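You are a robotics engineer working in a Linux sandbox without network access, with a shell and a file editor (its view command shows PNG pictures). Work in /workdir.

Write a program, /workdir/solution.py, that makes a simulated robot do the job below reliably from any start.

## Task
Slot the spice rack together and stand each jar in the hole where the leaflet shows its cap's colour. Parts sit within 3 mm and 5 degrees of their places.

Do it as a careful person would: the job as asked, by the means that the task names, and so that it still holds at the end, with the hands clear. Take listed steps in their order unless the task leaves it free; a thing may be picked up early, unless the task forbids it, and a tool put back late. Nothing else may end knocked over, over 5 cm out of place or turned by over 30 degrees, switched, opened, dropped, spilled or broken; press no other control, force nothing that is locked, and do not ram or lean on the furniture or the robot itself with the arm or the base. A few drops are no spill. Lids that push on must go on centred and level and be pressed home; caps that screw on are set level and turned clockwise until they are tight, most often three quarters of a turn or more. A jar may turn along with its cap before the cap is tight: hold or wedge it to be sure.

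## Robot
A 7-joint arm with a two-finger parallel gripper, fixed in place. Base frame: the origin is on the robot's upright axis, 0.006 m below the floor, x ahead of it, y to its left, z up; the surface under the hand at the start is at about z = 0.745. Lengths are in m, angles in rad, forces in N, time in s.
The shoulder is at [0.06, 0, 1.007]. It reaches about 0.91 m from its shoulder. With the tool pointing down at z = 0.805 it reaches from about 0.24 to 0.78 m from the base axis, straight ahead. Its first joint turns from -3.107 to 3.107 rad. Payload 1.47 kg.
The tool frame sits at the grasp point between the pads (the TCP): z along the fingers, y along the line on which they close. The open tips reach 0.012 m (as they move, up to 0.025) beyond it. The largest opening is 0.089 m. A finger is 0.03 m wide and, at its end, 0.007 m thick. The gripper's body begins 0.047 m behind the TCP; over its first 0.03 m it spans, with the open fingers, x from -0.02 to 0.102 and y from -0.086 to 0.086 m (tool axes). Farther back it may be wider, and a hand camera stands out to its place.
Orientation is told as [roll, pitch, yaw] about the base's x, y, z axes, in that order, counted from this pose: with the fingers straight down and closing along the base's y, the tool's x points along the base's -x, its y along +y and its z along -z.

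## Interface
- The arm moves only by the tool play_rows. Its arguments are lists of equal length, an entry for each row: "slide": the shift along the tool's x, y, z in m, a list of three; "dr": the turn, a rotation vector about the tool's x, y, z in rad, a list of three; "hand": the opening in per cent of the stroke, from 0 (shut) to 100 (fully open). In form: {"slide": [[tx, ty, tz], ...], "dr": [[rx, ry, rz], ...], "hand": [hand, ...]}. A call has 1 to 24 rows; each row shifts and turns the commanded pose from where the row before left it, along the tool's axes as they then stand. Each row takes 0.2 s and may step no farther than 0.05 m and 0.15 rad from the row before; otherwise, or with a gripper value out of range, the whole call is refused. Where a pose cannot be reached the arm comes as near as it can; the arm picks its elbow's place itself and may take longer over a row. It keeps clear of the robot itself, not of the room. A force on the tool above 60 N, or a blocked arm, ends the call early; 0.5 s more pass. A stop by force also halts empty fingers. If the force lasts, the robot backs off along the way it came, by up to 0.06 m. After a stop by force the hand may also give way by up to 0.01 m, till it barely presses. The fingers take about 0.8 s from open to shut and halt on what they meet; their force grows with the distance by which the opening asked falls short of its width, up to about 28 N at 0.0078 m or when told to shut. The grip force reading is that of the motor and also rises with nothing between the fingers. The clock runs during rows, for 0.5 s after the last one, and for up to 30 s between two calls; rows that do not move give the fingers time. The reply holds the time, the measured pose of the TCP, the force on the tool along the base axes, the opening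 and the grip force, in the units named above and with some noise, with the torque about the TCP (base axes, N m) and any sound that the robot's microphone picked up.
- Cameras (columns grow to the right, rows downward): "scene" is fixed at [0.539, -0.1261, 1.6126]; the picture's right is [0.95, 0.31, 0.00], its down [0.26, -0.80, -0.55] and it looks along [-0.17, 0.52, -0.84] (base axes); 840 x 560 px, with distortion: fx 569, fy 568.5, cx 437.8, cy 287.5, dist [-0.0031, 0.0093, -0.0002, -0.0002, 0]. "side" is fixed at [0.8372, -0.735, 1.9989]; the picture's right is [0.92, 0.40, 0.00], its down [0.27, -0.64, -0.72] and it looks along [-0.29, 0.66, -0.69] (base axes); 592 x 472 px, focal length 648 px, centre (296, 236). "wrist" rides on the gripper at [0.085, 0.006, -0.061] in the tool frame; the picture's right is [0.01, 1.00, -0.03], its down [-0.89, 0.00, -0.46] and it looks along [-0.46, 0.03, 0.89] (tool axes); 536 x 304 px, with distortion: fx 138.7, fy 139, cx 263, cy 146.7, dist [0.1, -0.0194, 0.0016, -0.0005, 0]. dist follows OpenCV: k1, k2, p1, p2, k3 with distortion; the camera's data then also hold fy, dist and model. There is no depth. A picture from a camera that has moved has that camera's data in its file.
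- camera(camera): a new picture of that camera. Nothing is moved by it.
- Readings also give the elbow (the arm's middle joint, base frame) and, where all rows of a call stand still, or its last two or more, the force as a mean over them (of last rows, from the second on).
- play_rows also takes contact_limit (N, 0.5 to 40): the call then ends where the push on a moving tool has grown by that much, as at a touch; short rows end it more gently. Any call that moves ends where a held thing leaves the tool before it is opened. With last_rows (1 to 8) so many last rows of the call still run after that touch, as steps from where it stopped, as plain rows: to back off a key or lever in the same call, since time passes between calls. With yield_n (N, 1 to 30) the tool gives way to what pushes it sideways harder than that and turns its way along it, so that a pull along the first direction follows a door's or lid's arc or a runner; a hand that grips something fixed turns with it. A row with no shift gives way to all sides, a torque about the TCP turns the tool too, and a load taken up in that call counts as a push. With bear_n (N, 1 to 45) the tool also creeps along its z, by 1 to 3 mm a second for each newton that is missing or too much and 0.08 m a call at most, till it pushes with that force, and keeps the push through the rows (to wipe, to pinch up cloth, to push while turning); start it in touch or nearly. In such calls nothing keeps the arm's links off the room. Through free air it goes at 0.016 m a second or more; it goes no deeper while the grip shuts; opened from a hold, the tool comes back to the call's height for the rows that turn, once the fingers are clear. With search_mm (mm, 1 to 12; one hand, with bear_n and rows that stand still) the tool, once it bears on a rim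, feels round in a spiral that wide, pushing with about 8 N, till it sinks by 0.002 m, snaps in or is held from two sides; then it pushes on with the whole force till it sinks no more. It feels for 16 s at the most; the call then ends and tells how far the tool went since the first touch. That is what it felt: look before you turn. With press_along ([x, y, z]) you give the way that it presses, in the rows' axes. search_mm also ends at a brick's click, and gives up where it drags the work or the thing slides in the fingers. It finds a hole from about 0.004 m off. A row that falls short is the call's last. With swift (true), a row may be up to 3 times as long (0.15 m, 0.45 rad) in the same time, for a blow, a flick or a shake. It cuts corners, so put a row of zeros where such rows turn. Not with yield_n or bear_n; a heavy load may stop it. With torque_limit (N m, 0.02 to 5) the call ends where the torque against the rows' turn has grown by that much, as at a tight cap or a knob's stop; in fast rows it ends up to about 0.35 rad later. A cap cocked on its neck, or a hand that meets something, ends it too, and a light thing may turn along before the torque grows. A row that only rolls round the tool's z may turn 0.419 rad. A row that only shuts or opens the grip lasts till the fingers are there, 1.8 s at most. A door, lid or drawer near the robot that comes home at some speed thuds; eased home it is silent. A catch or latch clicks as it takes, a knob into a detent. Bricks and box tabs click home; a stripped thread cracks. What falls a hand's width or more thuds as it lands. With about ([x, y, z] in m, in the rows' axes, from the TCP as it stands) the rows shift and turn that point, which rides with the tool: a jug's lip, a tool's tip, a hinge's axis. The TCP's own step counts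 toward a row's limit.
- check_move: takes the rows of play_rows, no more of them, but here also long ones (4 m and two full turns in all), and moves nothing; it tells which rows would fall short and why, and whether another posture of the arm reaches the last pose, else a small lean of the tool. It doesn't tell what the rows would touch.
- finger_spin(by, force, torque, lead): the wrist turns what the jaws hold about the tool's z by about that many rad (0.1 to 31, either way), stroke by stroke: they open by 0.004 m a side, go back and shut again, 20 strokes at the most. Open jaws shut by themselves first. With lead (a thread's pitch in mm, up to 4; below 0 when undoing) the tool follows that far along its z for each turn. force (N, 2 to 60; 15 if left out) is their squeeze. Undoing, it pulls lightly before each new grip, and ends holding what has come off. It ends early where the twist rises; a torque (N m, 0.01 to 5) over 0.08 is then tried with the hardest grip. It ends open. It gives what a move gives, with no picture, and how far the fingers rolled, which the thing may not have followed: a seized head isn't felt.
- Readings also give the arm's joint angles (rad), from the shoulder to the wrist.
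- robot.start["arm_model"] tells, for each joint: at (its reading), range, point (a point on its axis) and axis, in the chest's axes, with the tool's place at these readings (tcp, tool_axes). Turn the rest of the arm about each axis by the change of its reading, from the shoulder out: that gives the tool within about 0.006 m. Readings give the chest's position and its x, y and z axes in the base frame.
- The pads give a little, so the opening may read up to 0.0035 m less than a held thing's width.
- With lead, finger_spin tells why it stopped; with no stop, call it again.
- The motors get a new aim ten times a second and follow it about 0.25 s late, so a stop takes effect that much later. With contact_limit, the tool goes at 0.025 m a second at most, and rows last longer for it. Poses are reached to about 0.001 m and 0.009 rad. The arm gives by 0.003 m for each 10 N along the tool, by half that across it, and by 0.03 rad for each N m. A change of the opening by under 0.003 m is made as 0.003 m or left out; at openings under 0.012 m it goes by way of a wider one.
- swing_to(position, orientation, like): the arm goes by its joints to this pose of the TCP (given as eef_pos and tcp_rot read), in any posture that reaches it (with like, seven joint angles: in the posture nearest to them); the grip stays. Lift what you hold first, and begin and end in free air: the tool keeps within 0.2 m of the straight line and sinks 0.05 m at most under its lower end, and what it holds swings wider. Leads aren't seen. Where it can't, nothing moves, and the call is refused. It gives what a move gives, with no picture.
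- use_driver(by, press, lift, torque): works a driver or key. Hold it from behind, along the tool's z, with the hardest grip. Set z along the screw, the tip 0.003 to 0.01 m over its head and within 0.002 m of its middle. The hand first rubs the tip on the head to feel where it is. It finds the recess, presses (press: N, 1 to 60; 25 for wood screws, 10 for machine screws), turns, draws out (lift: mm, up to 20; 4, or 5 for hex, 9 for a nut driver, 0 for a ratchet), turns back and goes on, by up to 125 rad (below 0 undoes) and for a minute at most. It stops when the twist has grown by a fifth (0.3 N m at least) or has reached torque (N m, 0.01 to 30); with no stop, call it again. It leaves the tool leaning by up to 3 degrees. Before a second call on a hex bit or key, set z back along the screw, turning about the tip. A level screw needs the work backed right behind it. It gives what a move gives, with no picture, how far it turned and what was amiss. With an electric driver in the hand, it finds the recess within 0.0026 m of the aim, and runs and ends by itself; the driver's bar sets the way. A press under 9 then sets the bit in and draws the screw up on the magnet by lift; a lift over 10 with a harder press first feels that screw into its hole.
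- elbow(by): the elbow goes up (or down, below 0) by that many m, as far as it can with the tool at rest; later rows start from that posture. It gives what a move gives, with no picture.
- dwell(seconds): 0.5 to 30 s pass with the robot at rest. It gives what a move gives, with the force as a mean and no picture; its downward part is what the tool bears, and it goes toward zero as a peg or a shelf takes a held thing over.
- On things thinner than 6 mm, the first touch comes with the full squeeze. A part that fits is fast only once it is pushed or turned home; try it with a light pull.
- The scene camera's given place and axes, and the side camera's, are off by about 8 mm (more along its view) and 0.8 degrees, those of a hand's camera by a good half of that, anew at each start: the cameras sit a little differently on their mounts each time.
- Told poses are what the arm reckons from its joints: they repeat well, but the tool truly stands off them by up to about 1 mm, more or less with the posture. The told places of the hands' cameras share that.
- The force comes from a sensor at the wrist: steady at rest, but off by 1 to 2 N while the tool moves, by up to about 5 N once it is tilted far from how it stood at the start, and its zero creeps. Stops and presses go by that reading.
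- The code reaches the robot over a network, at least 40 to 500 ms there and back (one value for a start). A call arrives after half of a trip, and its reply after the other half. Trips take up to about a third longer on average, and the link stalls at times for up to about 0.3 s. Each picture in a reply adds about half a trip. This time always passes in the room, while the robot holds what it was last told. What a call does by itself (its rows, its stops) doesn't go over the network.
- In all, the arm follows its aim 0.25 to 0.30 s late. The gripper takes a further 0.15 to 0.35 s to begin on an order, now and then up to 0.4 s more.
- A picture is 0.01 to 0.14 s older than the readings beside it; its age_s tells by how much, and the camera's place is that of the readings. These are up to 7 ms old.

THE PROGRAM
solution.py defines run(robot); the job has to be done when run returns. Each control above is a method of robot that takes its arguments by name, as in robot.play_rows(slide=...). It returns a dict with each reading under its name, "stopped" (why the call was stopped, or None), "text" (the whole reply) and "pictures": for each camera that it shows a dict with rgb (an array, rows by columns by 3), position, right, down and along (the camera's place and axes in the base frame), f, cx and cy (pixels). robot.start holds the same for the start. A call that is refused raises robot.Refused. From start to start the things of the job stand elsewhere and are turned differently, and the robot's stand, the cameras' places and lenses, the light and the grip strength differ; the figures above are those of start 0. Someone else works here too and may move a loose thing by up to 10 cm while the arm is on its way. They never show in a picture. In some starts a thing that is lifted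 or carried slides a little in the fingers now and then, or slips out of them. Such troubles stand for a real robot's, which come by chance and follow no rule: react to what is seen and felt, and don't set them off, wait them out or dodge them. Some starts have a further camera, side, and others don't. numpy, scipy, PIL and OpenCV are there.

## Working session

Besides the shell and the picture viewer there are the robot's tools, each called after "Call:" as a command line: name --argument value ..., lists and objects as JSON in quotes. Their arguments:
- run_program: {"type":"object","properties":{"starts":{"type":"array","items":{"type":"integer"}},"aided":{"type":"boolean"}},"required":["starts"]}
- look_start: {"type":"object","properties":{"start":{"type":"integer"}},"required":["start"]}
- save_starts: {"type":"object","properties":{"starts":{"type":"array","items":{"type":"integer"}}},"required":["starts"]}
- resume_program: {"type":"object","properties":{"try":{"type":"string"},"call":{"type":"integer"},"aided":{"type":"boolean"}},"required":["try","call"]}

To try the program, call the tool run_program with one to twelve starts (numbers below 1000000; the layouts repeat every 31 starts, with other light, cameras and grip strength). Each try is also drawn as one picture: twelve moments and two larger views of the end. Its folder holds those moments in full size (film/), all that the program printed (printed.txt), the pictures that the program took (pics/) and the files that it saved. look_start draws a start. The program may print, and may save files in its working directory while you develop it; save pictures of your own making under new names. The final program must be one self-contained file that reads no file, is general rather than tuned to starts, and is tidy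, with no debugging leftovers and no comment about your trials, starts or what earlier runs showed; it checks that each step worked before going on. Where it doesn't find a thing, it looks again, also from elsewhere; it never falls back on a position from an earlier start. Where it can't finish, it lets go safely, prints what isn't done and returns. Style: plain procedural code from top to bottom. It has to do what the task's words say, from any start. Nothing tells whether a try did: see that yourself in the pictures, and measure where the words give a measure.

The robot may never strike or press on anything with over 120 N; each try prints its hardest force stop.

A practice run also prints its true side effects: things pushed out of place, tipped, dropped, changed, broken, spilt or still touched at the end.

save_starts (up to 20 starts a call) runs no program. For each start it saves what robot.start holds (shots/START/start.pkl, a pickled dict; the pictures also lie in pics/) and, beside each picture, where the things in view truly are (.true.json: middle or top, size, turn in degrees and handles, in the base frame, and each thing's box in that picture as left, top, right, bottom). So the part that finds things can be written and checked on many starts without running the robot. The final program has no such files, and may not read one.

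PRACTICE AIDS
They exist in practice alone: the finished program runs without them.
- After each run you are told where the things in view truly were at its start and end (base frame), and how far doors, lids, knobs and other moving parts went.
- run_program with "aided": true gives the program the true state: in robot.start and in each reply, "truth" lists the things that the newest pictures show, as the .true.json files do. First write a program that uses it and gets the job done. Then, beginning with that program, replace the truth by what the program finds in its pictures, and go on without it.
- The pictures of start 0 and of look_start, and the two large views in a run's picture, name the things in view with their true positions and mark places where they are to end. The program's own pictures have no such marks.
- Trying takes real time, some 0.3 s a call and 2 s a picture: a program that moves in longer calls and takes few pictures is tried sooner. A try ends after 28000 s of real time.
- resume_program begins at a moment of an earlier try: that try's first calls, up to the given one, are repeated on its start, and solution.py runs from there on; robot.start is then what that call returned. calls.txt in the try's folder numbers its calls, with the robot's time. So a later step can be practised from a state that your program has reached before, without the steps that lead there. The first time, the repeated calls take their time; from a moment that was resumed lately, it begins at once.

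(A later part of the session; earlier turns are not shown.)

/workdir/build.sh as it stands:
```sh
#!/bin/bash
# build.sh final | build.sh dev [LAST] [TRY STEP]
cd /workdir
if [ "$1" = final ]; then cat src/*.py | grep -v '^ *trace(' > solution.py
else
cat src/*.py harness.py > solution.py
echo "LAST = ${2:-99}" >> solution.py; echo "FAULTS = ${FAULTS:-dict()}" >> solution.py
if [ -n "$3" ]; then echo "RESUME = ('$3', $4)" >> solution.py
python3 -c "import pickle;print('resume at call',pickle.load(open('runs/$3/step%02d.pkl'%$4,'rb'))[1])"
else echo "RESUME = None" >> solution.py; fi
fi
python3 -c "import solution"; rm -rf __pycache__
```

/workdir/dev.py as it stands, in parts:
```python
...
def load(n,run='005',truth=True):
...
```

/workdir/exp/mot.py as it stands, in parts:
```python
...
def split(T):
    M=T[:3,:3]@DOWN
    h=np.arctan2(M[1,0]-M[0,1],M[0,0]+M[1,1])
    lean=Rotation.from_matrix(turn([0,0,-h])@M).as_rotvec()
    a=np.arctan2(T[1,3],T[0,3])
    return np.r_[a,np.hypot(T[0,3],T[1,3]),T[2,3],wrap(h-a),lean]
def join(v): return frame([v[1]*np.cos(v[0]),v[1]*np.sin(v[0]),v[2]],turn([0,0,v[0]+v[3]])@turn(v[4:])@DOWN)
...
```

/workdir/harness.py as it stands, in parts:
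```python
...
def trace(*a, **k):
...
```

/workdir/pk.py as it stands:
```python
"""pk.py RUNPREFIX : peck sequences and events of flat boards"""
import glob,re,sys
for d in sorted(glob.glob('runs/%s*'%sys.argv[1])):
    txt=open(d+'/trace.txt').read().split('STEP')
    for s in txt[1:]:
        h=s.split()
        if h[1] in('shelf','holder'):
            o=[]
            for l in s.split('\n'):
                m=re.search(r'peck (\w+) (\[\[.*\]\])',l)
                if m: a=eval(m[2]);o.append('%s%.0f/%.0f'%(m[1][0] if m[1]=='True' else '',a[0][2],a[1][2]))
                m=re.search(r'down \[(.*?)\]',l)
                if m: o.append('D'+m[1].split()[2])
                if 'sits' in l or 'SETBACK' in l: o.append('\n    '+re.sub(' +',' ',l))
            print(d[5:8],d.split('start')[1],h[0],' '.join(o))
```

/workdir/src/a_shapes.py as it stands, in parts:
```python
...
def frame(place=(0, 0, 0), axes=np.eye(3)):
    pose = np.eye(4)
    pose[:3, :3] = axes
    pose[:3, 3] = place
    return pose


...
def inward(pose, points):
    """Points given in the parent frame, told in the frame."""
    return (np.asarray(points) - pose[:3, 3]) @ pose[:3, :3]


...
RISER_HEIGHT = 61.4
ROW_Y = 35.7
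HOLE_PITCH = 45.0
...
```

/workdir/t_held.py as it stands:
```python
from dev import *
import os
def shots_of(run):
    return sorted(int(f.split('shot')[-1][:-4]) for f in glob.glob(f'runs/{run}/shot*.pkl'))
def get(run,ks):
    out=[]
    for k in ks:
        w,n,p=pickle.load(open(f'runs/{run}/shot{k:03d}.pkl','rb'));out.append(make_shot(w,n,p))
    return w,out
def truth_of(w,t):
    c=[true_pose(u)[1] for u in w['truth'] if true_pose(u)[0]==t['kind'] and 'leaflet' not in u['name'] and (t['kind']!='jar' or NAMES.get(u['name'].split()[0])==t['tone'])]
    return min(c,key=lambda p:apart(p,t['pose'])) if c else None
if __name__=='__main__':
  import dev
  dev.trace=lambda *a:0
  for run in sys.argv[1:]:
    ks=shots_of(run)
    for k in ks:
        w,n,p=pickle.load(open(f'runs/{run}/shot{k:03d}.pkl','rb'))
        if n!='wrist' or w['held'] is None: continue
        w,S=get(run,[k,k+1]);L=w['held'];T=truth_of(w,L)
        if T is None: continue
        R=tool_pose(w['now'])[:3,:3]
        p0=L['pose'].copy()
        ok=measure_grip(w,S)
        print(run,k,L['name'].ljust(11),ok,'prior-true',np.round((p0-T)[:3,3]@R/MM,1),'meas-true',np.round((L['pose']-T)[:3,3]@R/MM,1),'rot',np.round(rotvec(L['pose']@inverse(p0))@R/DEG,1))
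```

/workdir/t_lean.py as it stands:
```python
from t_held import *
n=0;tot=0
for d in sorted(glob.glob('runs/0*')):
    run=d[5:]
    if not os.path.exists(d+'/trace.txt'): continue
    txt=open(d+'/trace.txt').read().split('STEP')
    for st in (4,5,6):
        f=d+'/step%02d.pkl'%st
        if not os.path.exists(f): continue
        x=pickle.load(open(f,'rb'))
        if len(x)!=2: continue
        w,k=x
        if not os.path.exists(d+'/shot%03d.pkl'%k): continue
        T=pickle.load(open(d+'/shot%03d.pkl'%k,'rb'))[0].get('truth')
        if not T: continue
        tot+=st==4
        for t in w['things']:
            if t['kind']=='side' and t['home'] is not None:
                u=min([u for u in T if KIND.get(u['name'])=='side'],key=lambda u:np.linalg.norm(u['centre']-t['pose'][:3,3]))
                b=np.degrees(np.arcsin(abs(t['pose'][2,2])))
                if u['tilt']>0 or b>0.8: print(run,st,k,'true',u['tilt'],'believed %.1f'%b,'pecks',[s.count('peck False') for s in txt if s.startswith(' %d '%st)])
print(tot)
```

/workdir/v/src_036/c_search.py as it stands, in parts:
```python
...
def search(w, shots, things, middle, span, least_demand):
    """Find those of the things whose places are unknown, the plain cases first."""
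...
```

```bash
cd /workdir && cp -r src v/src_038 && python3 summ.py 038 4 | cut -c1-170; python3 pk.py 038 | tr -d '\n' | sed 's/038 /\n/g; s/  */ /g' | cut -c1-230; python3 t_lean.py | grep 038
```

```text
038_start97 scale 0.97 worst 1.8 yellow jar of 15 tilt 0 pecks [0, 0, 0, 0, 0, 0, 0, 0, 0, 0, 0, 0, 0, 0, 0, 0] ['[400] END real 921 cpu 107']
038_start101 scale 1.04 worst 2.1 teal jar of 15 tilt 0 pecks [0, 0, 0, 0, 6, 1, 0, 0, 0, 0, 0, 0, 0, 0, 0, 0] ['[425] END real 1092 cpu 114']
038_start104 scale 1.00 worst 2.0 brown jar of 15 tilt 0 pecks [1, 0, 0, 5, 2, 0, 0, 0, 0, 0, 0, 0, 0, 0, 0, 0] ['[442] END real 1025 cpu 123']
038_start108 scale 1.08 worst 2.0 red jar of 15 tilt 0 pecks [0, 0, 5, 0, 1, 0, 0, 0, 0, 0, 0, 0, 0, 0, 0, 0] ['[423] END real 1017 cpu 109']
038_start112 scale 1.04 worst 1.2 teal jar of 15 tilt 0 pecks [0, 5, 0, 0, 8, 0, 0, 0, 0, 0, 0, 0, 0, 0, 0, 0] ['[454] END real 1141 cpu 182']
038_start113 scale 1.01 worst 2.5 pink jar of 15 tilt 0 pecks [0, 2, 0, 0, 4, 0, 0, 0, 0, 0, 0, 0, 0, 0, 0, 0] ['[443] END real 1106 cpu 121']
   s1 [40] SETBACK the side has slipped out of the fingers

101 4 T42/50 T41/42 T26/35 T25/27 D0.8 [143] sits shelf [ 0.7 -0.1 0.2] [-0.1 0. 0. ]
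101 5 15/24 14/22 13/22 16/25 T11/20 11/15 10/15 T9/13 D0.3 [195] sits holder [-0. 0.4 0.4] [ 0. -0. 0.1]
101 6 16/24 T12/20 T10/12 D1. [226] sits holder [0.6 1.1 0.6] [ 0. -0. 0.1]
104 4 T41/51 39/45 39/44 40/45 38/44 T39/42 T25/34 24/29 T25/27 T24/27 D0.2 [174] sits shelf [-0.2 0.1 0.6] [ 0.1 0.6 -0.2]
104 5 T10/20 10/16 10/14 T9/12 D0.6 [209] sits holder [-0.3 -0.8 0.4] [ 0.1 -0. 0.1]
104 6 T10/21 T9/10 D0.2 [237] sits holder [-0.1 1.4 0.7] [0.1 0. 0.1]
108 4 T44/53 T43/44 T28/37 T27/28 D0.8 [161] sits shelf [-0.2 0.6 0.6] [0.1 0.1 0.1]
108 5 16/24 T12/20 T10/12 D1.4 [192] sits holder [-0.2 -0.3 0.6] [ 0.4 0. -0.1]
108 6 T11/19 T9/11 D1.4 [219] sits holder [0.4 0.9 0.6] [-0. 0. 0.1]
112 4 T42/51 T41/42 T26/34 T25/26 D0.8 [168] sits shelf [-0.3 0.5 0.5] [ 0. 0.1 -0. ]
112 5 16/24 14/24 T10/21 11/16 10/16 10/16 10/16 11/15 9/15 T9/12 D0.6 [228] sits holder [-0.4 -0.2 0.4] [-0.1 -0.1 0. ]
112 6 T10/18 T9/10 D1.2 [255] sits holder [-0. 0.5 0.3] [-0.3 0. 0. ]
113 4 T40/49 T39/40 T24/33 T24/25 D1. [174] sits shelf [0.2 1.3 0.5] [-0.2 0. 0.1]
113 5 15/24 14/23 16/26 16/24 T10/20 T10/10 D0.6 [217] sits holder [ 0.3 -0.1 0.3] [-0.1 -0. 0.1]
113 6 T10/19 T8/11 D0.7 [244] sits holder [0.5 1.3 0.6] [ 0.2 -0. 0. ]
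97 4 T38/47 T37/39 T24/33 T23/24 D-0.2 [148] sits shelf [0.5 0.1 0.3] [-0.2 -0. -0.1]
97 5 T9/18 T8/9 D0.5 [177] sits holder [-0.6 0. 0.7] [-0.1 0.1 -0. ]
97 6 T9/19 T8/10 D-0. [204] sits holder [0.2 1.3 0.5] [ 0. -0. 0.1]
038_start97 4 112 true 0 believed 0.9 pecks [0]
```

```bash
cd /workdir && cat > t_bias.py <<'E'
import glob,re,numpy as np
np.set_printoptions(precision=2,suppress=True,linewidth=170)
S={};Q={}
for d in sorted(glob.glob('runs/0*')):
    if d[5:8] not in ('022','023','024','036','038') or d.endswith('036_start97'): continue
    try: txt=open(d+'/trace.txt').read().split('STEP')
    except: continue
    for s in txt[1:]:
        h=s.split()
        if h[1] in('shelf','holder') and 'SETBACK' not in s:
            P=[(m[0]=='True',np.array(eval(m[1]))) for m in re.findall(r'peck (\w+) (\[\[.*\]\])',s)]
            stage=0;fails=0
            for ok,a in P:
                if stage>1: break
                if ok: S.setdefault((h[0],stage),[]).append(np.r_[a[stage][:2],fails]);stage+=1;fails=0
                else: fails+=1
            m=re.search(r'sits \w+ \[(.*?)\]',s)
            if m: Q.setdefault(h[0],[]).append([float(x) for x in m[1].split()])
for k in sorted(S):
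    A=np.array(S[k]);B=A[A[:,2]>0]
    print(k,len(A),'first-try',np.mean(A[:,2]==0).round(2),'mean ok',A[A[:,2]==0,:2].mean(0),'after fails mean',B[:,:2].mean(0),'sd',B[:,:2].std(0),'max fails',A[:,2].max())
    if k[0]=='5': print('   ',' '.join('(%.1f %.1f)'%tuple(b[:2]) for b in B))
for k in sorted(Q): print(k,np.mean(Q[k],0),np.std(Q[k],0))
E
python3 t_bias.py; python3 - <<'E'
import sys; sys.path.insert(0,'/workdir')
import os; os.chdir('/workdir')
from t_held import *
A=[]
for d in sorted(glob.glob('runs/0*')):
    if not os.path.exists(d+'/step08.pkl') or d[5:8]<'013': continue
    k=shots_of(d[5:])[-1];w=pickle.load(open(d+'/shot%03d.pkl'%k,'rb'))[0];T=w.get('truth')
    if not T or 'foot' not in T[0]['name']: continue
    mm=T[0]['size'][0]/270;F=frame(T[0]['centre'],w['foot']['pose'][:3,:3])
    g=lambda n:sorted((inward(F,u['centre'])/mm)[1] for u in T if u['name']==n)
    r=g('jar holder')+g('step shelf')+g('stepped side')+g('riser board')
    if len(r)==6 and abs(r[0]+36)<3: A.append(r)
print(len(A),np.mean(A,0),np.std(A,0))
E
```

```text
('4', 0) 27 first-try 0.93 mean ok [0.12 0.17] after fails mean [-0.95  0.4 ] sd [0.55 0.4 ] max fails 3.0
('4', 1) 27 first-try 0.85 mean ok [0.54 0.08] after fails mean [ 0.45 -0.6 ] sd [0.6  0.73] max fails 4.0
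('5', 0) 26 first-try 0.38 mean ok [ 0.21 -0.06] after fails mean [-0.17 -0.19] sd [0.54 0.38] max fails 12.0
    (-0.1 -0.2) (0.2 -0.3) (-0.1 -0.8) (0.5 -0.4) (-1.4 0.7) (0.4 -0.2) (0.7 0.2) (-0.4 -0.5) (-0.0 0.4) (0.2 -0.0) (-0.8 -0.1) (-0.3 -0.7) (-0.4 -0.3) (-0.3 -0.4) (0.0 0.0) (-1.0 -0.5)
('5', 1) 26 first-try 0.69 mean ok [ 0.33 -0.31] after fails mean [ 0.24 -0.19] sd [0.87 0.41] max fails 9.0
    (0.7 -0.1) (1.4 -0.6) (-0.9 -0.5) (-1.3 -0.8) (0.6 0.0) (0.9 0.0) (0.6 0.6) (-0.1 -0.1)
('6', 0) 26 first-try 0.81 mean ok [0.11 0.09] after fails mean [-0.28  0.08] sd [0.41 0.53] max fails 1.0
('6', 1) 26 first-try 0.88 mean ok [ 0.54 -0.01] after fails mean [0.23 0.43] sd [0.68 0.29] max fails 1.0
4 [0.02 0.44 0.39] [0.5  0.46 0.33]
5 [ 0.01 -0.36  0.39] [0.36 0.35 0.15]
6 [0.23 0.78 0.48] [0.28 0.32 0.14]
44 [-35.494  36.157  36.236  -0.153   0.368  15.807] [0.453 0.599 0.638 0.354 0.461 0.512]
```

```bash
cd /workdir && sed -i 's/^ROW_Y = 35.7/ROW_Y = 35.9/' src/a_shapes.py && grep -n "^ROW_Y" src/a_shapes.py && ./build.sh dev
```

```text
93:ROW_Y = 35.9
```

Call:
run_program --starts '[124,126,127,129,130,134,137,138,140,141,142,145]' --aided true

```text
start 124: the program ran to its end; ended at 777 s after 409 calls; force stops 0; side effects: none; picture: runs/039_start124/film.png
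truly, at the start (base frame, m): spice rack foot middle [0.363, 0.431, 0.754], turned -33.0 degrees; stepped side middle [0.149, 0.483, 0.802], turned 140.0 degrees; jar holder middle [0.227, 0.288, 0.763], turned -58.0 degrees; stepped side middle [0.238, 0.589, 0.802], turned 140.0 degrees; jar holder middle [0.151, 0.575, 0.763], turned -137.0 degrees; riser board middle [0.277, 0.354, 0.781], turned 140.0 degrees; step shelf middle [0.09, 0.619, 0.763], turned -133.0 degrees; pepper jar middle [0.512, 0.482, 0.785], turned 39.0 degrees; chilli jar middle [0.467, 0.048, 0.785], turned -75.0 degrees; cumin jar middle [0.447, 0.135, 0.793], turned 73.0 degrees; turmeric jar middle [0.431, 0.24, 0.793], turned -87.0 degrees; ginger jar middle [0.476, 0.211, 0.793], turned 127.0 degrees; paprika jar middle [0.668, 0.288, 0.785], turned -24.0 degrees; garlic jar middle [0.505, 0.327, 0.793], turned -47.0 degrees; salt jar middle [0.396, 0.199, 0.793], turned -2.0 degrees; basil jar middle [0.341, 0.112, 0.785], turned 62.0 degrees
truly, at the end (base frame, m): spice rack foot middle [0.364, 0.433, 0.754], turned -33.0 degrees; stepped side middle [0.271, 0.495, 0.8], turned -33.0 degrees; jar holder middle [0.383, 0.461, 0.839], turned 147.0 degrees; stepped side middle [0.459, 0.371, 0.8], turned -33.0 degrees; jar holder middle [0.347, 0.405, 0.791], turned 147.0 degrees; riser board middle [0.372, 0.446, 0.779], turned -33.0 degrees; step shelf middle [0.383, 0.462, 0.811], turned 147.0 degrees; pepper jar middle [0.313, 0.507, 0.853], turned 131.0 degrees; chilli jar middle [0.349, 0.485, 0.853], turned -118.0 degrees; cumin jar middle [0.384, 0.462, 0.853], turned 20.0 degrees; turmeric jar middle [0.417, 0.438, 0.853], turned -125.0 degrees; ginger jar middle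 [0.453, 0.415, 0.853], turned 68.0 degrees; paprika jar middle [0.277, 0.452, 0.801], turned 42.0 degrees; garlic jar middle [0.312, 0.429, 0.801], turned 35.0 degrees; salt jar middle [0.347, 0.405, 0.801], turned -31.0 degrees; basil jar middle [0.383, 0.382, 0.801], turned 43.0 degrees
The rack is built and each jar stands in its hole.

start 126: the program ran to its end; ended at 903 s after 408 calls; force stops 0; side effects: none; picture: runs/039_start126/film.png
truly, at the start (base frame, m): spice rack foot middle [0.533, 0.229, 0.74], turned -91.0 degrees; stepped side middle [0.374, 0.419, 0.793], turned 90.0 degrees; jar holder middle [0.437, -0.034, 0.75], turned -2.0 degrees; stepped side middle [0.525, 0.418, 0.793], turned 90.0 degrees; jar holder middle [0.454, 0.484, 0.75], turned 1.0 degrees; riser board middle [0.452, 0.014, 0.77], turned 176.0 degrees; step shelf middle [0.45, 0.566, 0.75], turned -179.0 degrees; basil jar middle [0.343, 0.197, 0.782], turned 106.0 degrees; chilli jar middle [0.301, 0.325, 0.782], turned -152.0 degrees; cumin jar middle [0.771, -0.063, 0.774], turned 82.0 degrees; sumac jar middle [0.472, -0.115, 0.774], turned 44.0 degrees; ginger jar middle [0.381, 0.303, 0.782], turned 25.0 degrees; paprika jar middle [0.651, -0.024, 0.774], turned 29.0 degrees; garlic jar middle [0.328, 0.274, 0.782], turned -99.0 degrees; salt jar middle [0.381, 0.115, 0.782], turned -125.0 degrees; turmeric jar middle [0.402, 0.202, 0.782], turned 21.0 degrees
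truly, at the end (base frame, m): spice rack foot middle [0.535, 0.231, 0.74], turned -91.0 degrees; stepped side middle [0.533, 0.108, 0.791], turned -91.0 degrees; jar holder middle [0.572, 0.23, 0.833], turned 89.0 degrees; stepped side middle [0.537, 0.354, 0.791], turned -91.0 degrees; jar holder middle [0.5, 0.232, 0.781], turned 89.0 degrees; riser board middle [0.551, 0.231, 0.768], turned -91.0 degrees; step shelf middle [0.572, 0.231, 0.803], turned -91.0 degrees; basil jar middle [0.573, 0.321, 0.848], turned 73.0 degrees; chilli jar middle [0.573, 0.274, 0.848], turned -152.0 degrees; cumin jar middle [0.573, 0.23, 0.848], turned 179.0 degrees; sumac jar middle [0.572, 0.185, 0.848], turned 136.0 degrees; ginger jar middle [0.572, 0.14, 0.848], turned 66.0 degrees; paprika jar middle [0.501, 0.323, 0.792], turned -153.0 degrees; garlic jar middle [0.5, 0.277, 0.792], turned -63.0 degrees; salt jar middle [0.5, 0.232, 0.792], turned -85.0 degrees; turmeric jar middle [0.499, 0.187, 0.792], turned 57.0 degrees
The rack is built and each jar stands in its hole.

start 127: the program ran to its end; ended at 1018 s after 486 calls; force stops 0; side effects: none; picture: runs/039_start127/film.png
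truly, at the start (base frame, m): spice rack foot middle [0.444, 0.514, 0.745], turned -52.0 degrees; stepped side middle [0.178, 0.548, 0.801], turned 133.0 degrees; jar holder middle [0.136, 0.712, 0.755], turned 40.0 degrees; stepped side middle [0.295, 0.657, 0.801], turned 133.0 degrees; jar holder middle [0.275, 0.383, 0.755], turned -49.0 degrees; riser board middle [0.329, 0.436, 0.777], turned 136.0 degrees; step shelf middle [0.193, 0.649, 0.755], turned -138.0 degrees; basil jar middle [0.359, 0.187, 0.781], turned 136.0 degrees; chilli jar middle [0.455, 0.147, 0.788], turned 57.0 degrees; cumin jar middle [0.645, 0.284, 0.788], turned 40.0 degrees; sumac jar middle [0.424, 0.251, 0.788], turned 167.0 degrees; ginger jar middle [0.508, 0.194, 0.788], turned 121.0 degrees; paprika jar middle [0.617, 0.517, 0.781], turned -173.0 degrees; garlic jar middle [0.553, 0.239, 0.788], turned -163.0 degrees; salt jar middle [0.61, 0.337, 0.788], turned -119.0 degrees; turmeric jar middle [0.508, 0.277, 0.788], turned -165.0 degrees
truly, at the end (base frame, m): spice rack foot middle [0.446, 0.515, 0.745], turned -52.0 degrees; stepped side middle [0.526, 0.413, 0.799], turned -52.0 degrees; jar holder middle [0.416, 0.491, 0.787], turned -52.0 degrees; stepped side middle [0.365, 0.617, 0.799], turned -52.0 degrees; jar holder middle [0.477, 0.539, 0.843], turned -52.0 degrees; riser board middle [0.46, 0.525, 0.774], turned 128.0 degrees; step shelf middle [0.476, 0.539, 0.811], turned 128.0 degrees; basil jar middle [0.418, 0.615, 0.859], turned -179.0 degrees; chilli jar middle [0.447, 0.576, 0.859], turned 156.0 degrees; cumin jar middle [0.478, 0.54, 0.859], turned 174.0 degrees; sumac jar middle [0.506, 0.502, 0.859], turned -102.0 degrees; ginger jar middle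 [0.536, 0.463, 0.859], turned -145.0 degrees; paprika jar middle [0.356, 0.567, 0.8], turned 157.0 degrees; garlic jar middle [0.386, 0.529, 0.8], turned -55.0 degrees; salt jar middle [0.417, 0.492, 0.8], turned 11.0 degrees; turmeric jar middle [0.446, 0.454, 0.8], turned 144.0 degrees
Setback: the black jar does not go in.
The rack is built and each jar stands in its hole.

start 129: the program ran to its end; ended at 962 s after 409 calls; force stops 0; side effects: none; picture: runs/039_start129/film.png
truly, at the start (base frame, m): spice rack foot middle [0.514, 0.203, 0.749], turned -98.0 degrees; stepped side middle [0.371, 0.418, 0.799], turned 93.0 degrees; jar holder middle [0.442, 0.481, 0.759], turned -175.0 degrees; stepped side middle [0.513, 0.424, 0.799], turned 93.0 degrees; jar holder middle [0.449, -0.015, 0.759], turned 175.0 degrees; riser board middle [0.45, -0.081, 0.778], turned 3.0 degrees; step shelf middle [0.439, 0.557, 0.759], turned 1.0 degrees; salt jar middle [0.365, 0.185, 0.789], turned 107.0 degrees; chilli jar middle [0.324, 0.24, 0.789], turned 156.0 degrees; cumin jar middle [0.716, -0.01, 0.781], turned -149.0 degrees; pepper jar middle [0.637, 0.003, 0.781], turned 47.0 degrees; ginger jar middle [0.37, 0.123, 0.789], turned -21.0 degrees; paprika jar middle [0.649, 0.256, 0.781], turned 46.0 degrees; sumac jar middle [0.286, 0.033, 0.781], turned 163.0 degrees; basil jar middle [0.275, -0.103, 0.781], turned 173.0 degrees; garlic jar middle [0.383, 0.243, 0.789], turned 45.0 degrees
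truly, at the end (base frame, m): spice rack foot middle [0.516, 0.206, 0.749], turned -97.0 degrees; stepped side middle [0.502, 0.091, 0.797], turned -97.0 degrees; jar holder middle [0.483, 0.21, 0.787], turned -97.0 degrees; stepped side middle [0.531, 0.322, 0.797], turned -97.0 degrees; jar holder middle [0.551, 0.202, 0.837], turned -97.0 degrees; riser board middle [0.531, 0.204, 0.776], turned 83.0 degrees; step shelf middle [0.551, 0.202, 0.808], turned -97.0 degrees; salt jar middle [0.561, 0.288, 0.852], turned 107.0 degrees; chilli jar middle [0.556, 0.244, 0.852], turned -162.0 degrees; cumin jar middle [0.552, 0.202, 0.852], turned -67.0 degrees; pepper jar middle [0.547, 0.159, 0.852], turned 137.0 degrees; ginger jar middle [0.541, 0.116, 0.852], turned 44.0 degrees; paprika jar middle [0.494, 0.295, 0.798], turned 47.0 degrees; sumac jar middle [0.489, 0.252, 0.798], turned -51.0 degrees; basil jar middle [0.484, 0.21, 0.798], turned 161.0 degrees; garlic jar middle [0.477, 0.168, 0.798], turned 67.0 degrees
The rack is built and each jar stands in its hole.

start 130: the program ran to its end; ended at 930 s after 428 calls; force stops 0; side effects: none; picture: runs/039_start130/film.png
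truly, at the start (base frame, m): spice rack foot middle [0.371, 0.527, 0.752], turned -49.0 degrees; stepped side middle [0.138, 0.53, 0.801], turned 134.0 degrees; jar holder middle [0.513, 0.301, 0.761], turned -133.0 degrees; stepped side middle [0.238, 0.628, 0.801], turned 134.0 degrees; jar holder middle [0.15, 0.62, 0.761], turned 44.0 degrees; riser board middle [0.463, 0.347, 0.779], turned -132.0 degrees; step shelf middle [0.095, 0.678, 0.761], turned 43.0 degrees; basil jar middle [0.333, 0.227, 0.761], turned -43.0 degrees; chilli jar middle [0.407, 0.159, 0.783], turned -98.0 degrees; cumin jar middle [0.579, 0.499, 0.783], turned 90.0 degrees; sumac jar middle [0.223, 0.388, 0.79], turned 71.0 degrees; ginger jar middle [0.282, 0.428, 0.79], turned -17.0 degrees; paprika jar middle [0.689, 0.41, 0.783], turned -88.0 degrees; garlic jar middle [0.173, 0.436, 0.79], turned -149.0 degrees; salt jar middle [0.246, 0.474, 0.79], turned -19.0 degrees; turmeric jar middle [0.362, 0.318, 0.79], turned -13.0 degrees
truly, at the end (base frame, m): spice rack foot middle [0.372, 0.53, 0.752], turned -49.0 degrees; stepped side middle [0.446, 0.444, 0.799], turned -49.0 degrees; jar holder middle [0.397, 0.552, 0.837], turned -49.0 degrees; stepped side middle [0.297, 0.616, 0.799], turned -49.0 degrees; jar holder middle [0.347, 0.509, 0.789], turned 131.0 degrees; riser board middle [0.383, 0.54, 0.777], turned -49.0 degrees; step shelf middle [0.398, 0.552, 0.809], turned 131.0 degrees; basil jar middle [0.341, 0.616, 0.852], turned 59.0 degrees; chilli jar middle [0.369, 0.584, 0.852], turned 15.0 degrees; cumin jar middle [0.397, 0.554, 0.852], turned -177.0 degrees; sumac jar middle [0.425, 0.521, 0.852], turned 136.0 degrees; ginger jar middle [0.453, 0.49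, 0.852], turned 25.0 degrees; paprika jar middle [0.292, 0.573, 0.8], turned -62.0 degrees; garlic jar middle [0.319, 0.541, 0.8], turned -117.0 degrees; salt jar middle [0.347, 0.51, 0.8], turned 17.0 degrees; turmeric jar middle [0.374, 0.477, 0.8], turned 42.0 degrees
The rack is built and each jar stands in its hole.

start 134: the program ran to its end; ended at 918 s after 512 calls; force stops 0; side effects: none; picture: runs/039_start134/film.png
truly, at the start (base frame, m): spice rack foot middle [0.414, 0.425, 0.758], turned -50.0 degrees; stepped side middle [0.163, 0.45, 0.811], turned 133.0 degrees; jar holder middle [0.262, 0.281, 0.768], turned 132.0 degrees; stepped side middle [0.273, 0.553, 0.811], turned 133.0 degrees; jar holder middle [0.175, 0.544, 0.768], turned -139.0 degrees; riser board middle [0.324, 0.331, 0.788], turned 128.0 degrees; step shelf middle [0.115, 0.611, 0.768], turned -138.0 degrees; sumac jar middle [0.702, 0.291, 0.768], turned -56.0 degrees; chilli jar middle [0.512, 0.053, 0.792], turned 82.0 degrees; cumin jar middle [0.492, 0.541, 0.792], turned 96.0 degrees; garlic jar middle [0.476, 0.136, 0.799], turned 35.0 degrees; ginger jar middle [0.496, 0.245, 0.799], turned 162.0 degrees; paprika jar middle [0.754, 0.416, 0.792], turned -144.0 degrees; salt jar middle [0.515, 0.173, 0.799], turned 12.0 degrees; pepper jar middle [0.558, 0.48, 0.792], turned 96.0 degrees; basil jar middle [0.603, 0.143, 0.792], turned -113.0 degrees
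truly, at the end (base frame, m): spice rack foot middle [0.415, 0.427, 0.758], turned -50.0 degrees; stepped side middle [0.494, 0.333, 0.809], turned -50.0 degrees; jar holder middle [0.443, 0.45, 0.851], turned 130.0 degrees; stepped side middle [0.337, 0.521, 0.809], turned -50.0 degrees; jar holder middle [0.388, 0.404, 0.799], turned -50.0 degrees; riser board middle [0.427, 0.437, 0.786], turned 130.0 degrees; step shelf middle [0.443, 0.451, 0.821], turned -50.0 degrees; sumac jar middle [0.386, 0.52, 0.867], turned -9.0 degrees; chilli jar middle [0.414, 0.486, 0.867], turned -164.0 degrees; cumin jar middle [0.443, 0.451, 0.867], turned 173.0 degrees; garlic jar middle [0.471, 0.415, 0.867], turned -26.0 degrees; ginger jar middle [0.501, 0.381, 0.867], turned 94.0 degrees; paprika jar middle [0.33, 0.474, 0.81], turned -155.0 degrees; salt jar middle [0.359, 0.439, 0.81], turned 153.0 degrees; pepper jar middle [0.387, 0.405, 0.81], turned 80.0 degrees; basil jar middle [0.416, 0.369, 0.81], turned 34.0 degrees
The rack is built and each jar stands in its hole.

start 137: the program ran to its end; ended at 956 s after 418 calls; force stops 0; side effects: none; picture: runs/039_start137/film.png
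truly, at the start (base frame, m): spice rack foot middle [0.455, 0.429, 0.758], turned -47.0 degrees; stepped side middle [0.218, 0.463, 0.811], turned 137.0 degrees; jar holder middle [0.286, 0.273, 0.768], turned -43.0 degrees; stepped side middle [0.321, 0.572, 0.811], turned 137.0 degrees; jar holder middle [0.227, 0.56, 0.768], turned -131.0 degrees; riser board middle [0.338, 0.322, 0.788], turned 131.0 degrees; step shelf middle [0.168, 0.617, 0.768], turned 52.0 degrees; pepper jar middle [0.819, 0.387, 0.792], turned -126.0 degrees; chilli jar middle [0.392, 0.116, 0.792], turned 133.0 degrees; cumin jar middle [0.526, 0.232, 0.8], turned -8.0 degrees; turmeric jar middle [0.435, 0.162, 0.8], turned -157.0 degrees; ginger jar middle [0.502, 0.083, 0.8], turned 155.0 degrees; paprika jar middle [0.593, 0.197, 0.8], turned -82.0 degrees; garlic jar middle [0.53, 0.163, 0.8], turned -77.0 degrees; salt jar middle [0.642, 0.248, 0.8], turned 143.0 degrees; basil jar middle [0.594, 0.463, 0.792], turned -32.0 degrees
truly, at the end (base frame, m): spice rack foot middle [0.459, 0.432, 0.758], turned -47.0 degrees; stepped side middle [0.543, 0.343, 0.809], turned -47.0 degrees; jar holder middle [0.485, 0.457, 0.851], turned -47.0 degrees; stepped side middle [0.374, 0.521, 0.809], turned -47.0 degrees; jar holder middle [0.432, 0.407, 0.798], turned -46.0 degrees; riser board middle [0.47, 0.443, 0.786], turned 133.0 degrees; step shelf middle [0.485, 0.458, 0.821], turned 133.0 degrees; pepper jar middle [0.423, 0.523, 0.866], turned -110.0 degrees; chilli jar middle [0.455, 0.489, 0.866], turned -119.0 degrees; cumin jar middle [0.486, 0.456, 0.866], turned -90.0 degrees; turmeric jar middle [0.517, 0.423, 0.866], turned 137.0 degrees; ginger jar middle [0.548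, 0.39, 0.866], turned 101.0 degrees; paprika jar middle [0.369, 0.474, 0.81], turned 83.0 degrees; garlic jar middle [0.402, 0.439, 0.81], turned 78.0 degrees; salt jar middle [0.433, 0.407, 0.81], turned -176.0 degrees; basil jar middle [0.464, 0.375, 0.81], turned 104.0 degrees
The rack is built and each jar stands in its hole.

start 138: the program ran to its end; ended at 803 s after 431 calls; force stops 0; side effects: none; picture: runs/039_start138/film.png
truly, at the start (base frame, m): spice rack foot middle [0.32, 0.459, 0.748], turned -46.0 degrees; stepped side middle [0.095, 0.49, 0.799], turned 141.0 degrees; jar holder middle [0.03, 0.635, 0.758], turned 44.0 degrees; stepped side middle [0.188, 0.603, 0.799], turned 141.0 degrees; jar holder middle [0.098, 0.587, 0.758], turned -130.0 degrees; riser board middle [0.235, 0.356, 0.777], turned 145.0 degrees; step shelf middle [0.196, 0.306, 0.758], turned 135.0 degrees; basil jar middle [0.397, 0.186, 0.789], turned 79.0 degrees; chilli jar middle [0.501, 0.249, 0.789], turned -150.0 degrees; cumin jar middle [0.436, 0.114, 0.781], turned 32.0 degrees; sumac jar middle [0.4, 0.25, 0.789], turned 142.0 degrees; ginger jar middle [0.423, 0.302, 0.789], turned 43.0 degrees; paprika jar middle [0.365, 0.59, 0.781], turned -167.0 degrees; garlic jar middle [0.47, 0.347, 0.789], turned -115.0 degrees; salt jar middle [0.443, 0.201, 0.789], turned 8.0 degrees; turmeric jar middle [0.309, 0.162, 0.789], turned 133.0 degrees
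truly, at the end (base frame, m): spice rack foot middle [0.318, 0.463, 0.748], turned -46.0 degrees; stepped side middle [0.4, 0.378, 0.797], turned -46.0 degrees; jar holder middle [0.293, 0.44, 0.787], turned -46.0 degrees; stepped side middle [0.236, 0.549, 0.797], turned -46.0 degrees; jar holder middle [0.344, 0.487, 0.837], turned -46.0 degrees; riser board middle [0.329, 0.474, 0.775], turned 134.0 degrees; step shelf middle [0.344, 0.488, 0.808], turned 134.0 degrees; basil jar middle [0.283, 0.551, 0.852], turned 156.0 degrees; chilli jar middle [0.314, 0.518, 0.852], turned -47.0 degrees; cumin jar middle [0.345, 0.487, 0.852], turned 146.0 degrees; sumac jar middle [0.375, 0.456, 0.852], turned -165.0 degrees; ginger jar middle [0.404, 0.425, 0.852], turned 141.0 degrees; paprika jar middle [0.232, 0.502, 0.798], turned -65.0 degrees; garlic jar middle [0.264, 0.472, 0.798], turned -36.0 degrees; salt jar middle [0.293, 0.439, 0.798], turned 86.0 degrees; turmeric jar middle [0.323, 0.408, 0.798], turned -143.0 degrees
Setback: the brown jar is not between the fingers.
The rack is built and each jar stands in its hole.

start 140: the program ran to its end; ended at 908 s after 419 calls; force stops 0; side effects: none; picture: runs/039_start140/film.png
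truly, at the start (base frame, m): spice rack foot middle [0.439, 0.383, 0.756], turned -59.0 degrees; stepped side middle [0.193, 0.432, 0.806], turned 126.0 degrees; jar holder middle [0.168, 0.589, 0.765], turned -141.0 degrees; stepped side middle [0.288, 0.52, 0.806], turned 126.0 degrees; jar holder middle [0.215, 0.519, 0.765], turned 41.0 degrees; riser board middle [0.322, 0.322, 0.784], turned 132.0 degrees; step shelf middle [0.272, 0.283, 0.765], turned -52.0 degrees; garlic jar middle [0.594, 0.229, 0.796], turned -116.0 degrees; chilli jar middle [0.471, 0.007, 0.788], turned -97.0 degrees; cumin jar middle [0.532, 0.118, 0.796], turned 166.0 degrees; pepper jar middle [0.674, 0.221, 0.796], turned -78.0 degrees; ginger jar middle [0.555, 0.162, 0.796], turned 5.0 degrees; paprika jar middle [0.573, 0.388, 0.788], turned -61.0 degrees; basil jar middle [0.415, 0.049, 0.788], turned 128.0 degrees; turmeric jar middle [0.649, 0.277, 0.796], turned -133.0 degrees; sumac jar middle [0.438, 0.155, 0.796], turned -140.0 degrees
truly, at the end (base frame, m): spice rack foot middle [0.44, 0.383, 0.756], turned -59.0 degrees; stepped side middle [0.499, 0.283, 0.804], turned -59.0 degrees; jar holder middle [0.409, 0.365, 0.794], turned -59.0 degrees; stepped side middle [0.38, 0.483, 0.804], turned -59.0 degrees; jar holder middle [0.469, 0.4, 0.843], turned 121.0 degrees; riser board middle [0.453, 0.391, 0.782], turned 121.0 degrees; step shelf middle [0.469, 0.401, 0.815], turned -59.0 degrees; garlic jar middle [0.425, 0.474, 0.858], turned -41.0 degrees; chilli jar middle [0.447, 0.437, 0.858], turned 24.0 degrees; cumin jar middle [0.469, 0.402, 0.858], turned -116.0 degrees; pepper jar middle [0.49, 0.363, 0.858], turned 68.0 degrees; ginger jar middle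 [0.512, 0.326, 0.858], turned 152.0 degrees; paprika jar middle [0.366, 0.44, 0.805], turned -50.0 degrees; basil jar middle [0.387, 0.402, 0.805], turned -148.0 degrees; turmeric jar middle [0.409, 0.366, 0.805], turned 174.0 degrees; sumac jar middle [0.431, 0.328, 0.805], turned 177.0 degrees
The rack is built and each jar stands in its hole.

start 141: the program ran to its end; ended at 883 s after 414 calls; force stops 0; side effects: none; picture: runs/039_start141/film.png
truly, at the start (base frame, m): spice rack foot middle [0.528, 0.127, 0.747], turned -89.0 degrees; stepped side middle [0.385, 0.297, 0.802], turned 89.0 degrees; jar holder middle [0.325, 0.127, 0.757], turned -84.0 degrees; stepped side middle [0.533, 0.307, 0.802], turned 89.0 degrees; jar holder middle [0.452, 0.376, 0.757], turned -174.0 degrees; riser board middle [0.377, 0.134, 0.778], turned 98.0 degrees; step shelf middle [0.456, 0.465, 0.757], turned -176.0 degrees; basil jar middle [0.449, -0.158, 0.79], turned 81.0 degrees; chilli jar middle [0.286, -0.164, 0.782], turned -74.0 degrees; cumin jar middle [0.755, -0.125, 0.782], turned 31.0 degrees; salt jar middle [0.327, -0.13, 0.79], turned 143.0 degrees; ginger jar middle [0.375, -0.172, 0.79], turned -167.0 degrees; paprika jar middle [0.535, -0.199, 0.782], turned -111.0 degrees; turmeric jar middle [0.438, -0.079, 0.79], turned -116.0 degrees; sumac jar middle [0.529, -0.08, 0.79], turned 172.0 degrees; garlic jar middle [0.376, -0.111, 0.79], turned -86.0 degrees
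truly, at the end (base frame, m): spice rack foot middle [0.53, 0.128, 0.747], turned -89.0 degrees; stepped side middle [0.533, -0.001, 0.8], turned -89.0 degrees; jar holder middle [0.568, 0.128, 0.844], turned -89.0 degrees; stepped side middle [0.527, 0.257, 0.8], turned -89.0 degrees; jar holder middle [0.492, 0.127, 0.789], turned -89.0 degrees; riser board middle [0.546, 0.128, 0.776], turned 91.0 degrees; step shelf middle [0.568, 0.129, 0.812], turned 91.0 degrees; basil jar middle [0.566, 0.224, 0.86], turned 123.0 degrees; chilli jar middle [0.567, 0.177, 0.86], turned -16.0 degrees; cumin jar middle [0.57, 0.128, 0.86], turned 111.0 degrees; salt jar middle [0.571, 0.08, 0.86], turned -134.0 degrees; ginger jar middle [0.571, 0.033, 0.86], turned -24.0 degrees; paprika jar middle [0.49, 0.223, 0.801], turned 44.0 degrees; turmeric jar middle [0.492, 0.176, 0.801], turned -47.0 degrees; sumac jar middle [0.493, 0.127, 0.801], turned -123.0 degrees; garlic jar middle [0.493, 0.08, 0.801], turned -132.0 degrees
The rack is built and each jar stands in its hole.

start 142: the program ran to its end; ended at 817 s after 439 calls; force stops 0; side effects: none; picture: runs/039_start142/film.png
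truly, at the start (base frame, m): spice rack foot middle [0.436, 0.372, 0.747], turned -52.0 degrees; stepped side middle [0.227, 0.47, 0.796], turned 117.0 degrees; jar holder middle [0.221, 0.612, 0.756], turned -153.0 degrees; stepped side middle [0.352, 0.524, 0.796], turned 118.0 degrees; jar holder middle [0.292, 0.256, 0.756], turned -54.0 degrees; riser board middle [0.344, 0.3, 0.775], turned 127.0 degrees; step shelf middle [0.264, 0.544, 0.756], turned 24.0 degrees; basil jar middle [0.534, 0.131, 0.786], turned -72.0 degrees; chilli jar middle [0.437, 0.041, 0.786], turned -75.0 degrees; cumin jar middle [0.679, 0.305, 0.778], turned -142.0 degrees; garlic jar middle [0.61, 0.262, 0.786], turned 27.0 degrees; ginger jar middle [0.5, 0.095, 0.786], turned -142.0 degrees; paprika jar middle [0.779, 0.327, 0.778], turned 166.0 degrees; turmeric jar middle [0.434, 0.11, 0.786], turned -171.0 degrees; salt jar middle [0.607, 0.176, 0.786], turned 98.0 degrees; sumac jar middle [0.51, 0.187, 0.786], turned 102.0 degrees
truly, at the end (base frame, m): spice rack foot middle [0.443, 0.377, 0.747], turned -51.0 degrees; stepped side middle [0.515, 0.287, 0.794], turned -51.0 degrees; jar holder middle [0.417, 0.357, 0.784], turned -51.0 degrees; stepped side middle [0.371, 0.468, 0.794], turned -51.0 degrees; jar holder middle [0.47, 0.399, 0.834], turned -51.0 degrees; riser board middle [0.454, 0.387, 0.773], turned -51.0 degrees; step shelf middle [0.47, 0.399, 0.805], turned 129.0 degrees; basil jar middle [0.416, 0.466, 0.848], turned -34.0 degrees; chilli jar middle [0.443, 0.432, 0.848], turned 19.0 degrees; cumin jar middle [0.471, 0.4, 0.848], turned -37.0 degrees; garlic jar middle [0.498, 0.366, 0.848], turned -49.0 degrees; ginger jar middle [0.523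, 0.332, 0.848], turned 153.0 degrees; paprika jar middle [0.363, 0.423, 0.795], turned -170.0 degrees; turmeric jar middle [0.39, 0.391, 0.795], turned -87.0 degrees; salt jar middle [0.417, 0.358, 0.795], turned -177.0 degrees; sumac jar middle [0.444, 0.323, 0.795], turned 60.0 degrees
The rack is built and each jar stands in its hole.

start 145: the program ran to its end; ended at 905 s after 402 calls; force stops 0; side effects: none; picture: runs/039_start145/film.png
truly, at the start (base frame, m): spice rack foot middle [0.502, 0.388, 0.74], turned -55.0 degrees; stepped side middle [0.245, 0.443, 0.789], turned 118.0 degrees; jar holder middle [0.25, 0.593, 0.75], turned 30.0 degrees; stepped side middle [0.351, 0.516, 0.789], turned 116.0 degrees; jar holder middle [0.339, 0.236, 0.75], turned -56.0 degrees; riser board middle [0.38, 0.281, 0.768], turned 133.0 degrees; step shelf middle [0.28, 0.526, 0.75], turned 26.0 degrees; turmeric jar middle [0.618, 0.243, 0.779], turned 123.0 degrees; chilli jar middle [0.83, 0.375, 0.771], turned -106.0 degrees; cumin jar middle [0.59, 0.12, 0.779], turned -113.0 degrees; salt jar middle [0.556, 0.18, 0.779], turned 159.0 degrees; ginger jar middle [0.636, 0.162, 0.779], turned 20.0 degrees; paprika jar middle [0.69, 0.363, 0.771], turned -19.0 degrees; basil jar middle [0.49, 0.039, 0.779], turned -9.0 degrees; sumac jar middle [0.527, 0.097, 0.779], turned 161.0 degrees; garlic jar middle [0.568, 0.075, 0.779], turned -176.0 degrees
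truly, at the end (base frame, m): spice rack foot middle [0.503, 0.39, 0.74], turned -55.0 degrees; stepped side middle [0.568, 0.297, 0.787], turned -55.0 degrees; jar holder middle [0.476, 0.371, 0.777], turned 125.0 degrees; stepped side middle [0.438, 0.483, 0.787], turned -55.0 degrees; jar holder middle [0.531, 0.41, 0.825], turned 125.0 degrees; riser board middle [0.515, 0.398, 0.766], turned -55.0 degrees; step shelf middle [0.531, 0.409, 0.798], turned 125.0 degrees; turmeric jar middle [0.482, 0.479, 0.84], turned -144.0 degrees; chilli jar middle [0.507, 0.444, 0.84], turned -7.0 degrees; cumin jar middle [0.532, 0.409, 0.84], turned -39.0 degrees; salt jar middle [0.556, 0.376, 0.84], turned 90.0 degrees; ginger jar middle [0.578, 0.341, 0.84], turned -51.0 degrees; paprika jar middle [0.428, 0.441, 0.788], turned -13.0 degrees; basil jar middle [0.453, 0.406, 0.788], turned 77.0 degrees; sumac jar middle [0.476, 0.372, 0.788], turned -94.0 degrees; garlic jar middle [0.5, 0.336, 0.788], turned -86.0 degrees
The rack is built and each jar stands in its hole.
```

```bash
cd /workdir && cp -r src v/src_039 && python3 summ.py 039 2 | sed 's/, /,/g; s/\[.\[.*//' | cut -c1-130; awk '/STEP 16/{n=1} n' runs/039_start127/trace.txt | sed 's/  */ /g' | grep -v "refit foot" | cut -c1-140 | head -42
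```

```text
039_start124 scale 0.92 worst 2.4 orange jar of 15 tilt 0 pecks [0,1,0,0,0,0,0,0,0,0,0,0,0,0,0,0] 
039_start126 scale 1.01 worst 2.4 teal jar of 15 tilt 0 pecks [0,3,1,0,0,0,0,0,0,0,0,0,0,0,0,0] 
039_start127 scale 1.07 worst 2.4 brown jar of 15 tilt 0 pecks [0,1,0,1,0,0,0,0,0,0,0,0,0,0,0,0] 
   s0 [28] survey ['green','orange','brown','purple','teal','red','pink','blue','yellow','black'] ['black jar'] 0.0010659994244
   s16 [435] SETBACK the black jar does not go in
039_start129 scale 0.95 worst 2.5 black jar of 15 tilt 0 pecks [0,1,0,0,0,1,0,0,0,0,0,0,0,0,0,0] 
039_start130 scale 0.93 worst 2.1 brown jar of 15 tilt 0 pecks [0,0,0,0,4,0,0,0,0,0,0,0,0,0,0,0] 
039_start134 scale 1.01 worst 1.8 purple jar of 15 tilt 0 pecks [0,0,0,18,4,0,0,0,0,0,0,0,0,0,0,0] 
039_start137 scale 1.01 worst 1.8 red jar of 15 tilt 0 pecks [0,0,0,0,0,0,0,0,0,0,0,0,0,0,0,0] 
039_start138 scale 0.97 worst 2.3 pink jar of 15 tilt 0 pecks [0,0,4,0,0,0,0,0,0,0,0,0,0,0,0,0] 
   s9 [255] SETBACK the brown jar is not between the fingers
039_start140 scale 0.96 worst 2.0 teal jar of 15 tilt 0 pecks [1,0,0,1,1,0,0,0,0,0,0,0,0,0,0,0] 
039_start141 scale 1.06 worst 2.6 blue jar of 15 tilt 0 pecks [0,0,0,0,0,0,0,0,0,0,0,0,0,0,0,0] 
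039_start142 scale 0.95 worst 2.6 blue jar of 15 tilt 0 pecks [0,0,1,0,5,4,0,0,0,0,0,0,0,0,0,0] 
039_start145 scale 0.93 worst 2.2 blue jar of 15 tilt 0 pecks [0,0,1,0,0,0,0,0,0,0,0,0,0,0,0,0] 
[413] STEP 16 black jar real 1557 cpu 191 sim 851 [0.747, 0.463, 0.15, 1.548, -0.077, 1.14, 1.306]
[413] plan black jar direct rank 3 gap 12.0 there 7.5 slack 0.02 take [ 0.51 0.73 0.83 -0.01 -0. -0.35] leave [ 0.78 0.59 0.85 1.28 0. -0.35
[416] refit black jar 1.79 [38] [-0.4 -0.5 0. ] [-0. 0. 0.]
[420] gripped 0.04 0.0388 [-1.3, -0.5, 0.3] [0.1, -0.17, -0.01]
[423] elbow [0.106, 0.473, 0.66, 1.74, 0.077, 0.944, -1.398]
[426] refit black jar 0.92 [18] [-0. -0.2 -0.2] [0.1 0. 0. ]
[429] refit black jar 0.95 [18] [-0.2 -0. 0.1] [ 0. -0. 0.]
[432] refit black jar 1.02 [18] [-0.2 -0.1 -0.5] [ 0.1 -0.3 0. ]
[435] refit black jar 1.02 [18] [-0.4 -0.1 -0.4] [ 0.1 -0.5 0. ]
[435] SETBACK the black jar does not go in
[438] refit black jar 0.89 [55] [0.9 0.1 1.6] [-0. -0. -0.]
[450] elbow [0.738, 0.304, 0.665, 2.021, -0.442, 0.403, 0.333]
[454] refit black jar 1.75 [261] [0.3 1.5 1.2] [0. 0. 0.9]
[454] plan black jar direct rank 0 gap 12.0 there 3.5 slack 0.02 take [ 1.37 0.66 0.82 0.09 0. -0. ] leave [ 0.79 0.59 0.83 -2.22 -0. -0. ]
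[457] refit black jar 1.61 [120] [-0.6 -0.5 0. ] [ 0. -0. -0.1]
[461] gripped 0.04 0.0388 [-1.1, -0.1, 0.9] [0.0, -0.17, 0.0]
[466] refit black jar 1.24 [64] [-0.4 -0. -0.5] [ 0. -0.7 0. ]
[468] peck True [[-0.4, -0.1, 28.4], [-0.4, -0.1, 28.3]] [-0.9, -0.3, -1.0] [0.06, -0.13, 0.0]
[469] down [ 0. 1.5 -1.1] [-0.8, 0.3, 0.5] [-0.04, -0.17, 0.01]
[473] refit black jar 1.23 [70] [0.6 0.1 0. ] [0.7 1.1 0. ]
[473] sits black jar [-0.7 0.8 -1.1] [ 1.1 0.5 -0. ]
[484] refit side 1.3 [66] [ 0. 0. -0.8] [ 0.2 -0. -0. ]
[484] refit side 1.62 [128] [-0. -0. 0.6] [ 0.1 0.1 -0. ]
[484] refit red jar 2.12 [114] [-0.6 0. -0.2] [-0.5 -0. -0. ]
[484] sits red jar [-0.8 0.5 -1.2] [0.8 0.2 0. ]
[484] refit orange jar 2.04 [141] [0.1 0.1 0.3] [-0.6 -0.1 -0. ]
[484] sits orange jar [ 0.2 1. -0. ] [1.5 0.2 0. ]
[484] refit yellow jar 1.97 [179] [-0.3 -0. 0.5] [0.1 0.3 0. ]
[484] sits yellow jar [-0.2 0.9 -0.4] [ 0.5 0.4 -0. ]
[484] refit green jar 1.88 [77] [ 0.2 -0.3 -0.4] [-0.5 -0.9 -0. ]
[484] sits green jar [-0.1 1.5 -0.6] [ 1. 0.4 -0. ]
[484] refit teal jar 2.33 [110] [0. 0.6 0.7] [-0.2 0.6 0. ]
[484] sits teal jar [ 0.2 -0.2 -0.2] [0.4 0.1 0. ]
[484] refit blue jar 2.01 [170] [0. 0. 0.3] [-0.2 -0. 0. ]
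[484] sits blue jar [ 0.3 0.9 -0.6] [ 0.3 -0. 0. ]
[484] refit purple jar 2.09 [126] [-0.1 0.2 0.7] [-1. 0.6 -0. ]
[484] sits purple jar [-0.7 0.2 -0. ] [0.8 0. 0. ]
[484] refit pink jar 2.17 [152] [ 0.7 -0.4 0.1] [-0.4 -0.2 -0. ]
[484] sits pink jar [-0.3 0. -0.4] [ 0.6 0.2 -0. ]
[484] refit brown jar 1.78 [133] [-0.2 -0.8 0.7] [-1.3 0.6 -0. ]
[484] sits brown jar [ 0.3 2.4 -0.1] [ 1.4 0.3 -0. ]
[484] refit black jar 1.74 [193] [ 1.2 -0.3 0.1] [ 0.4 -0.5 0. ]
```

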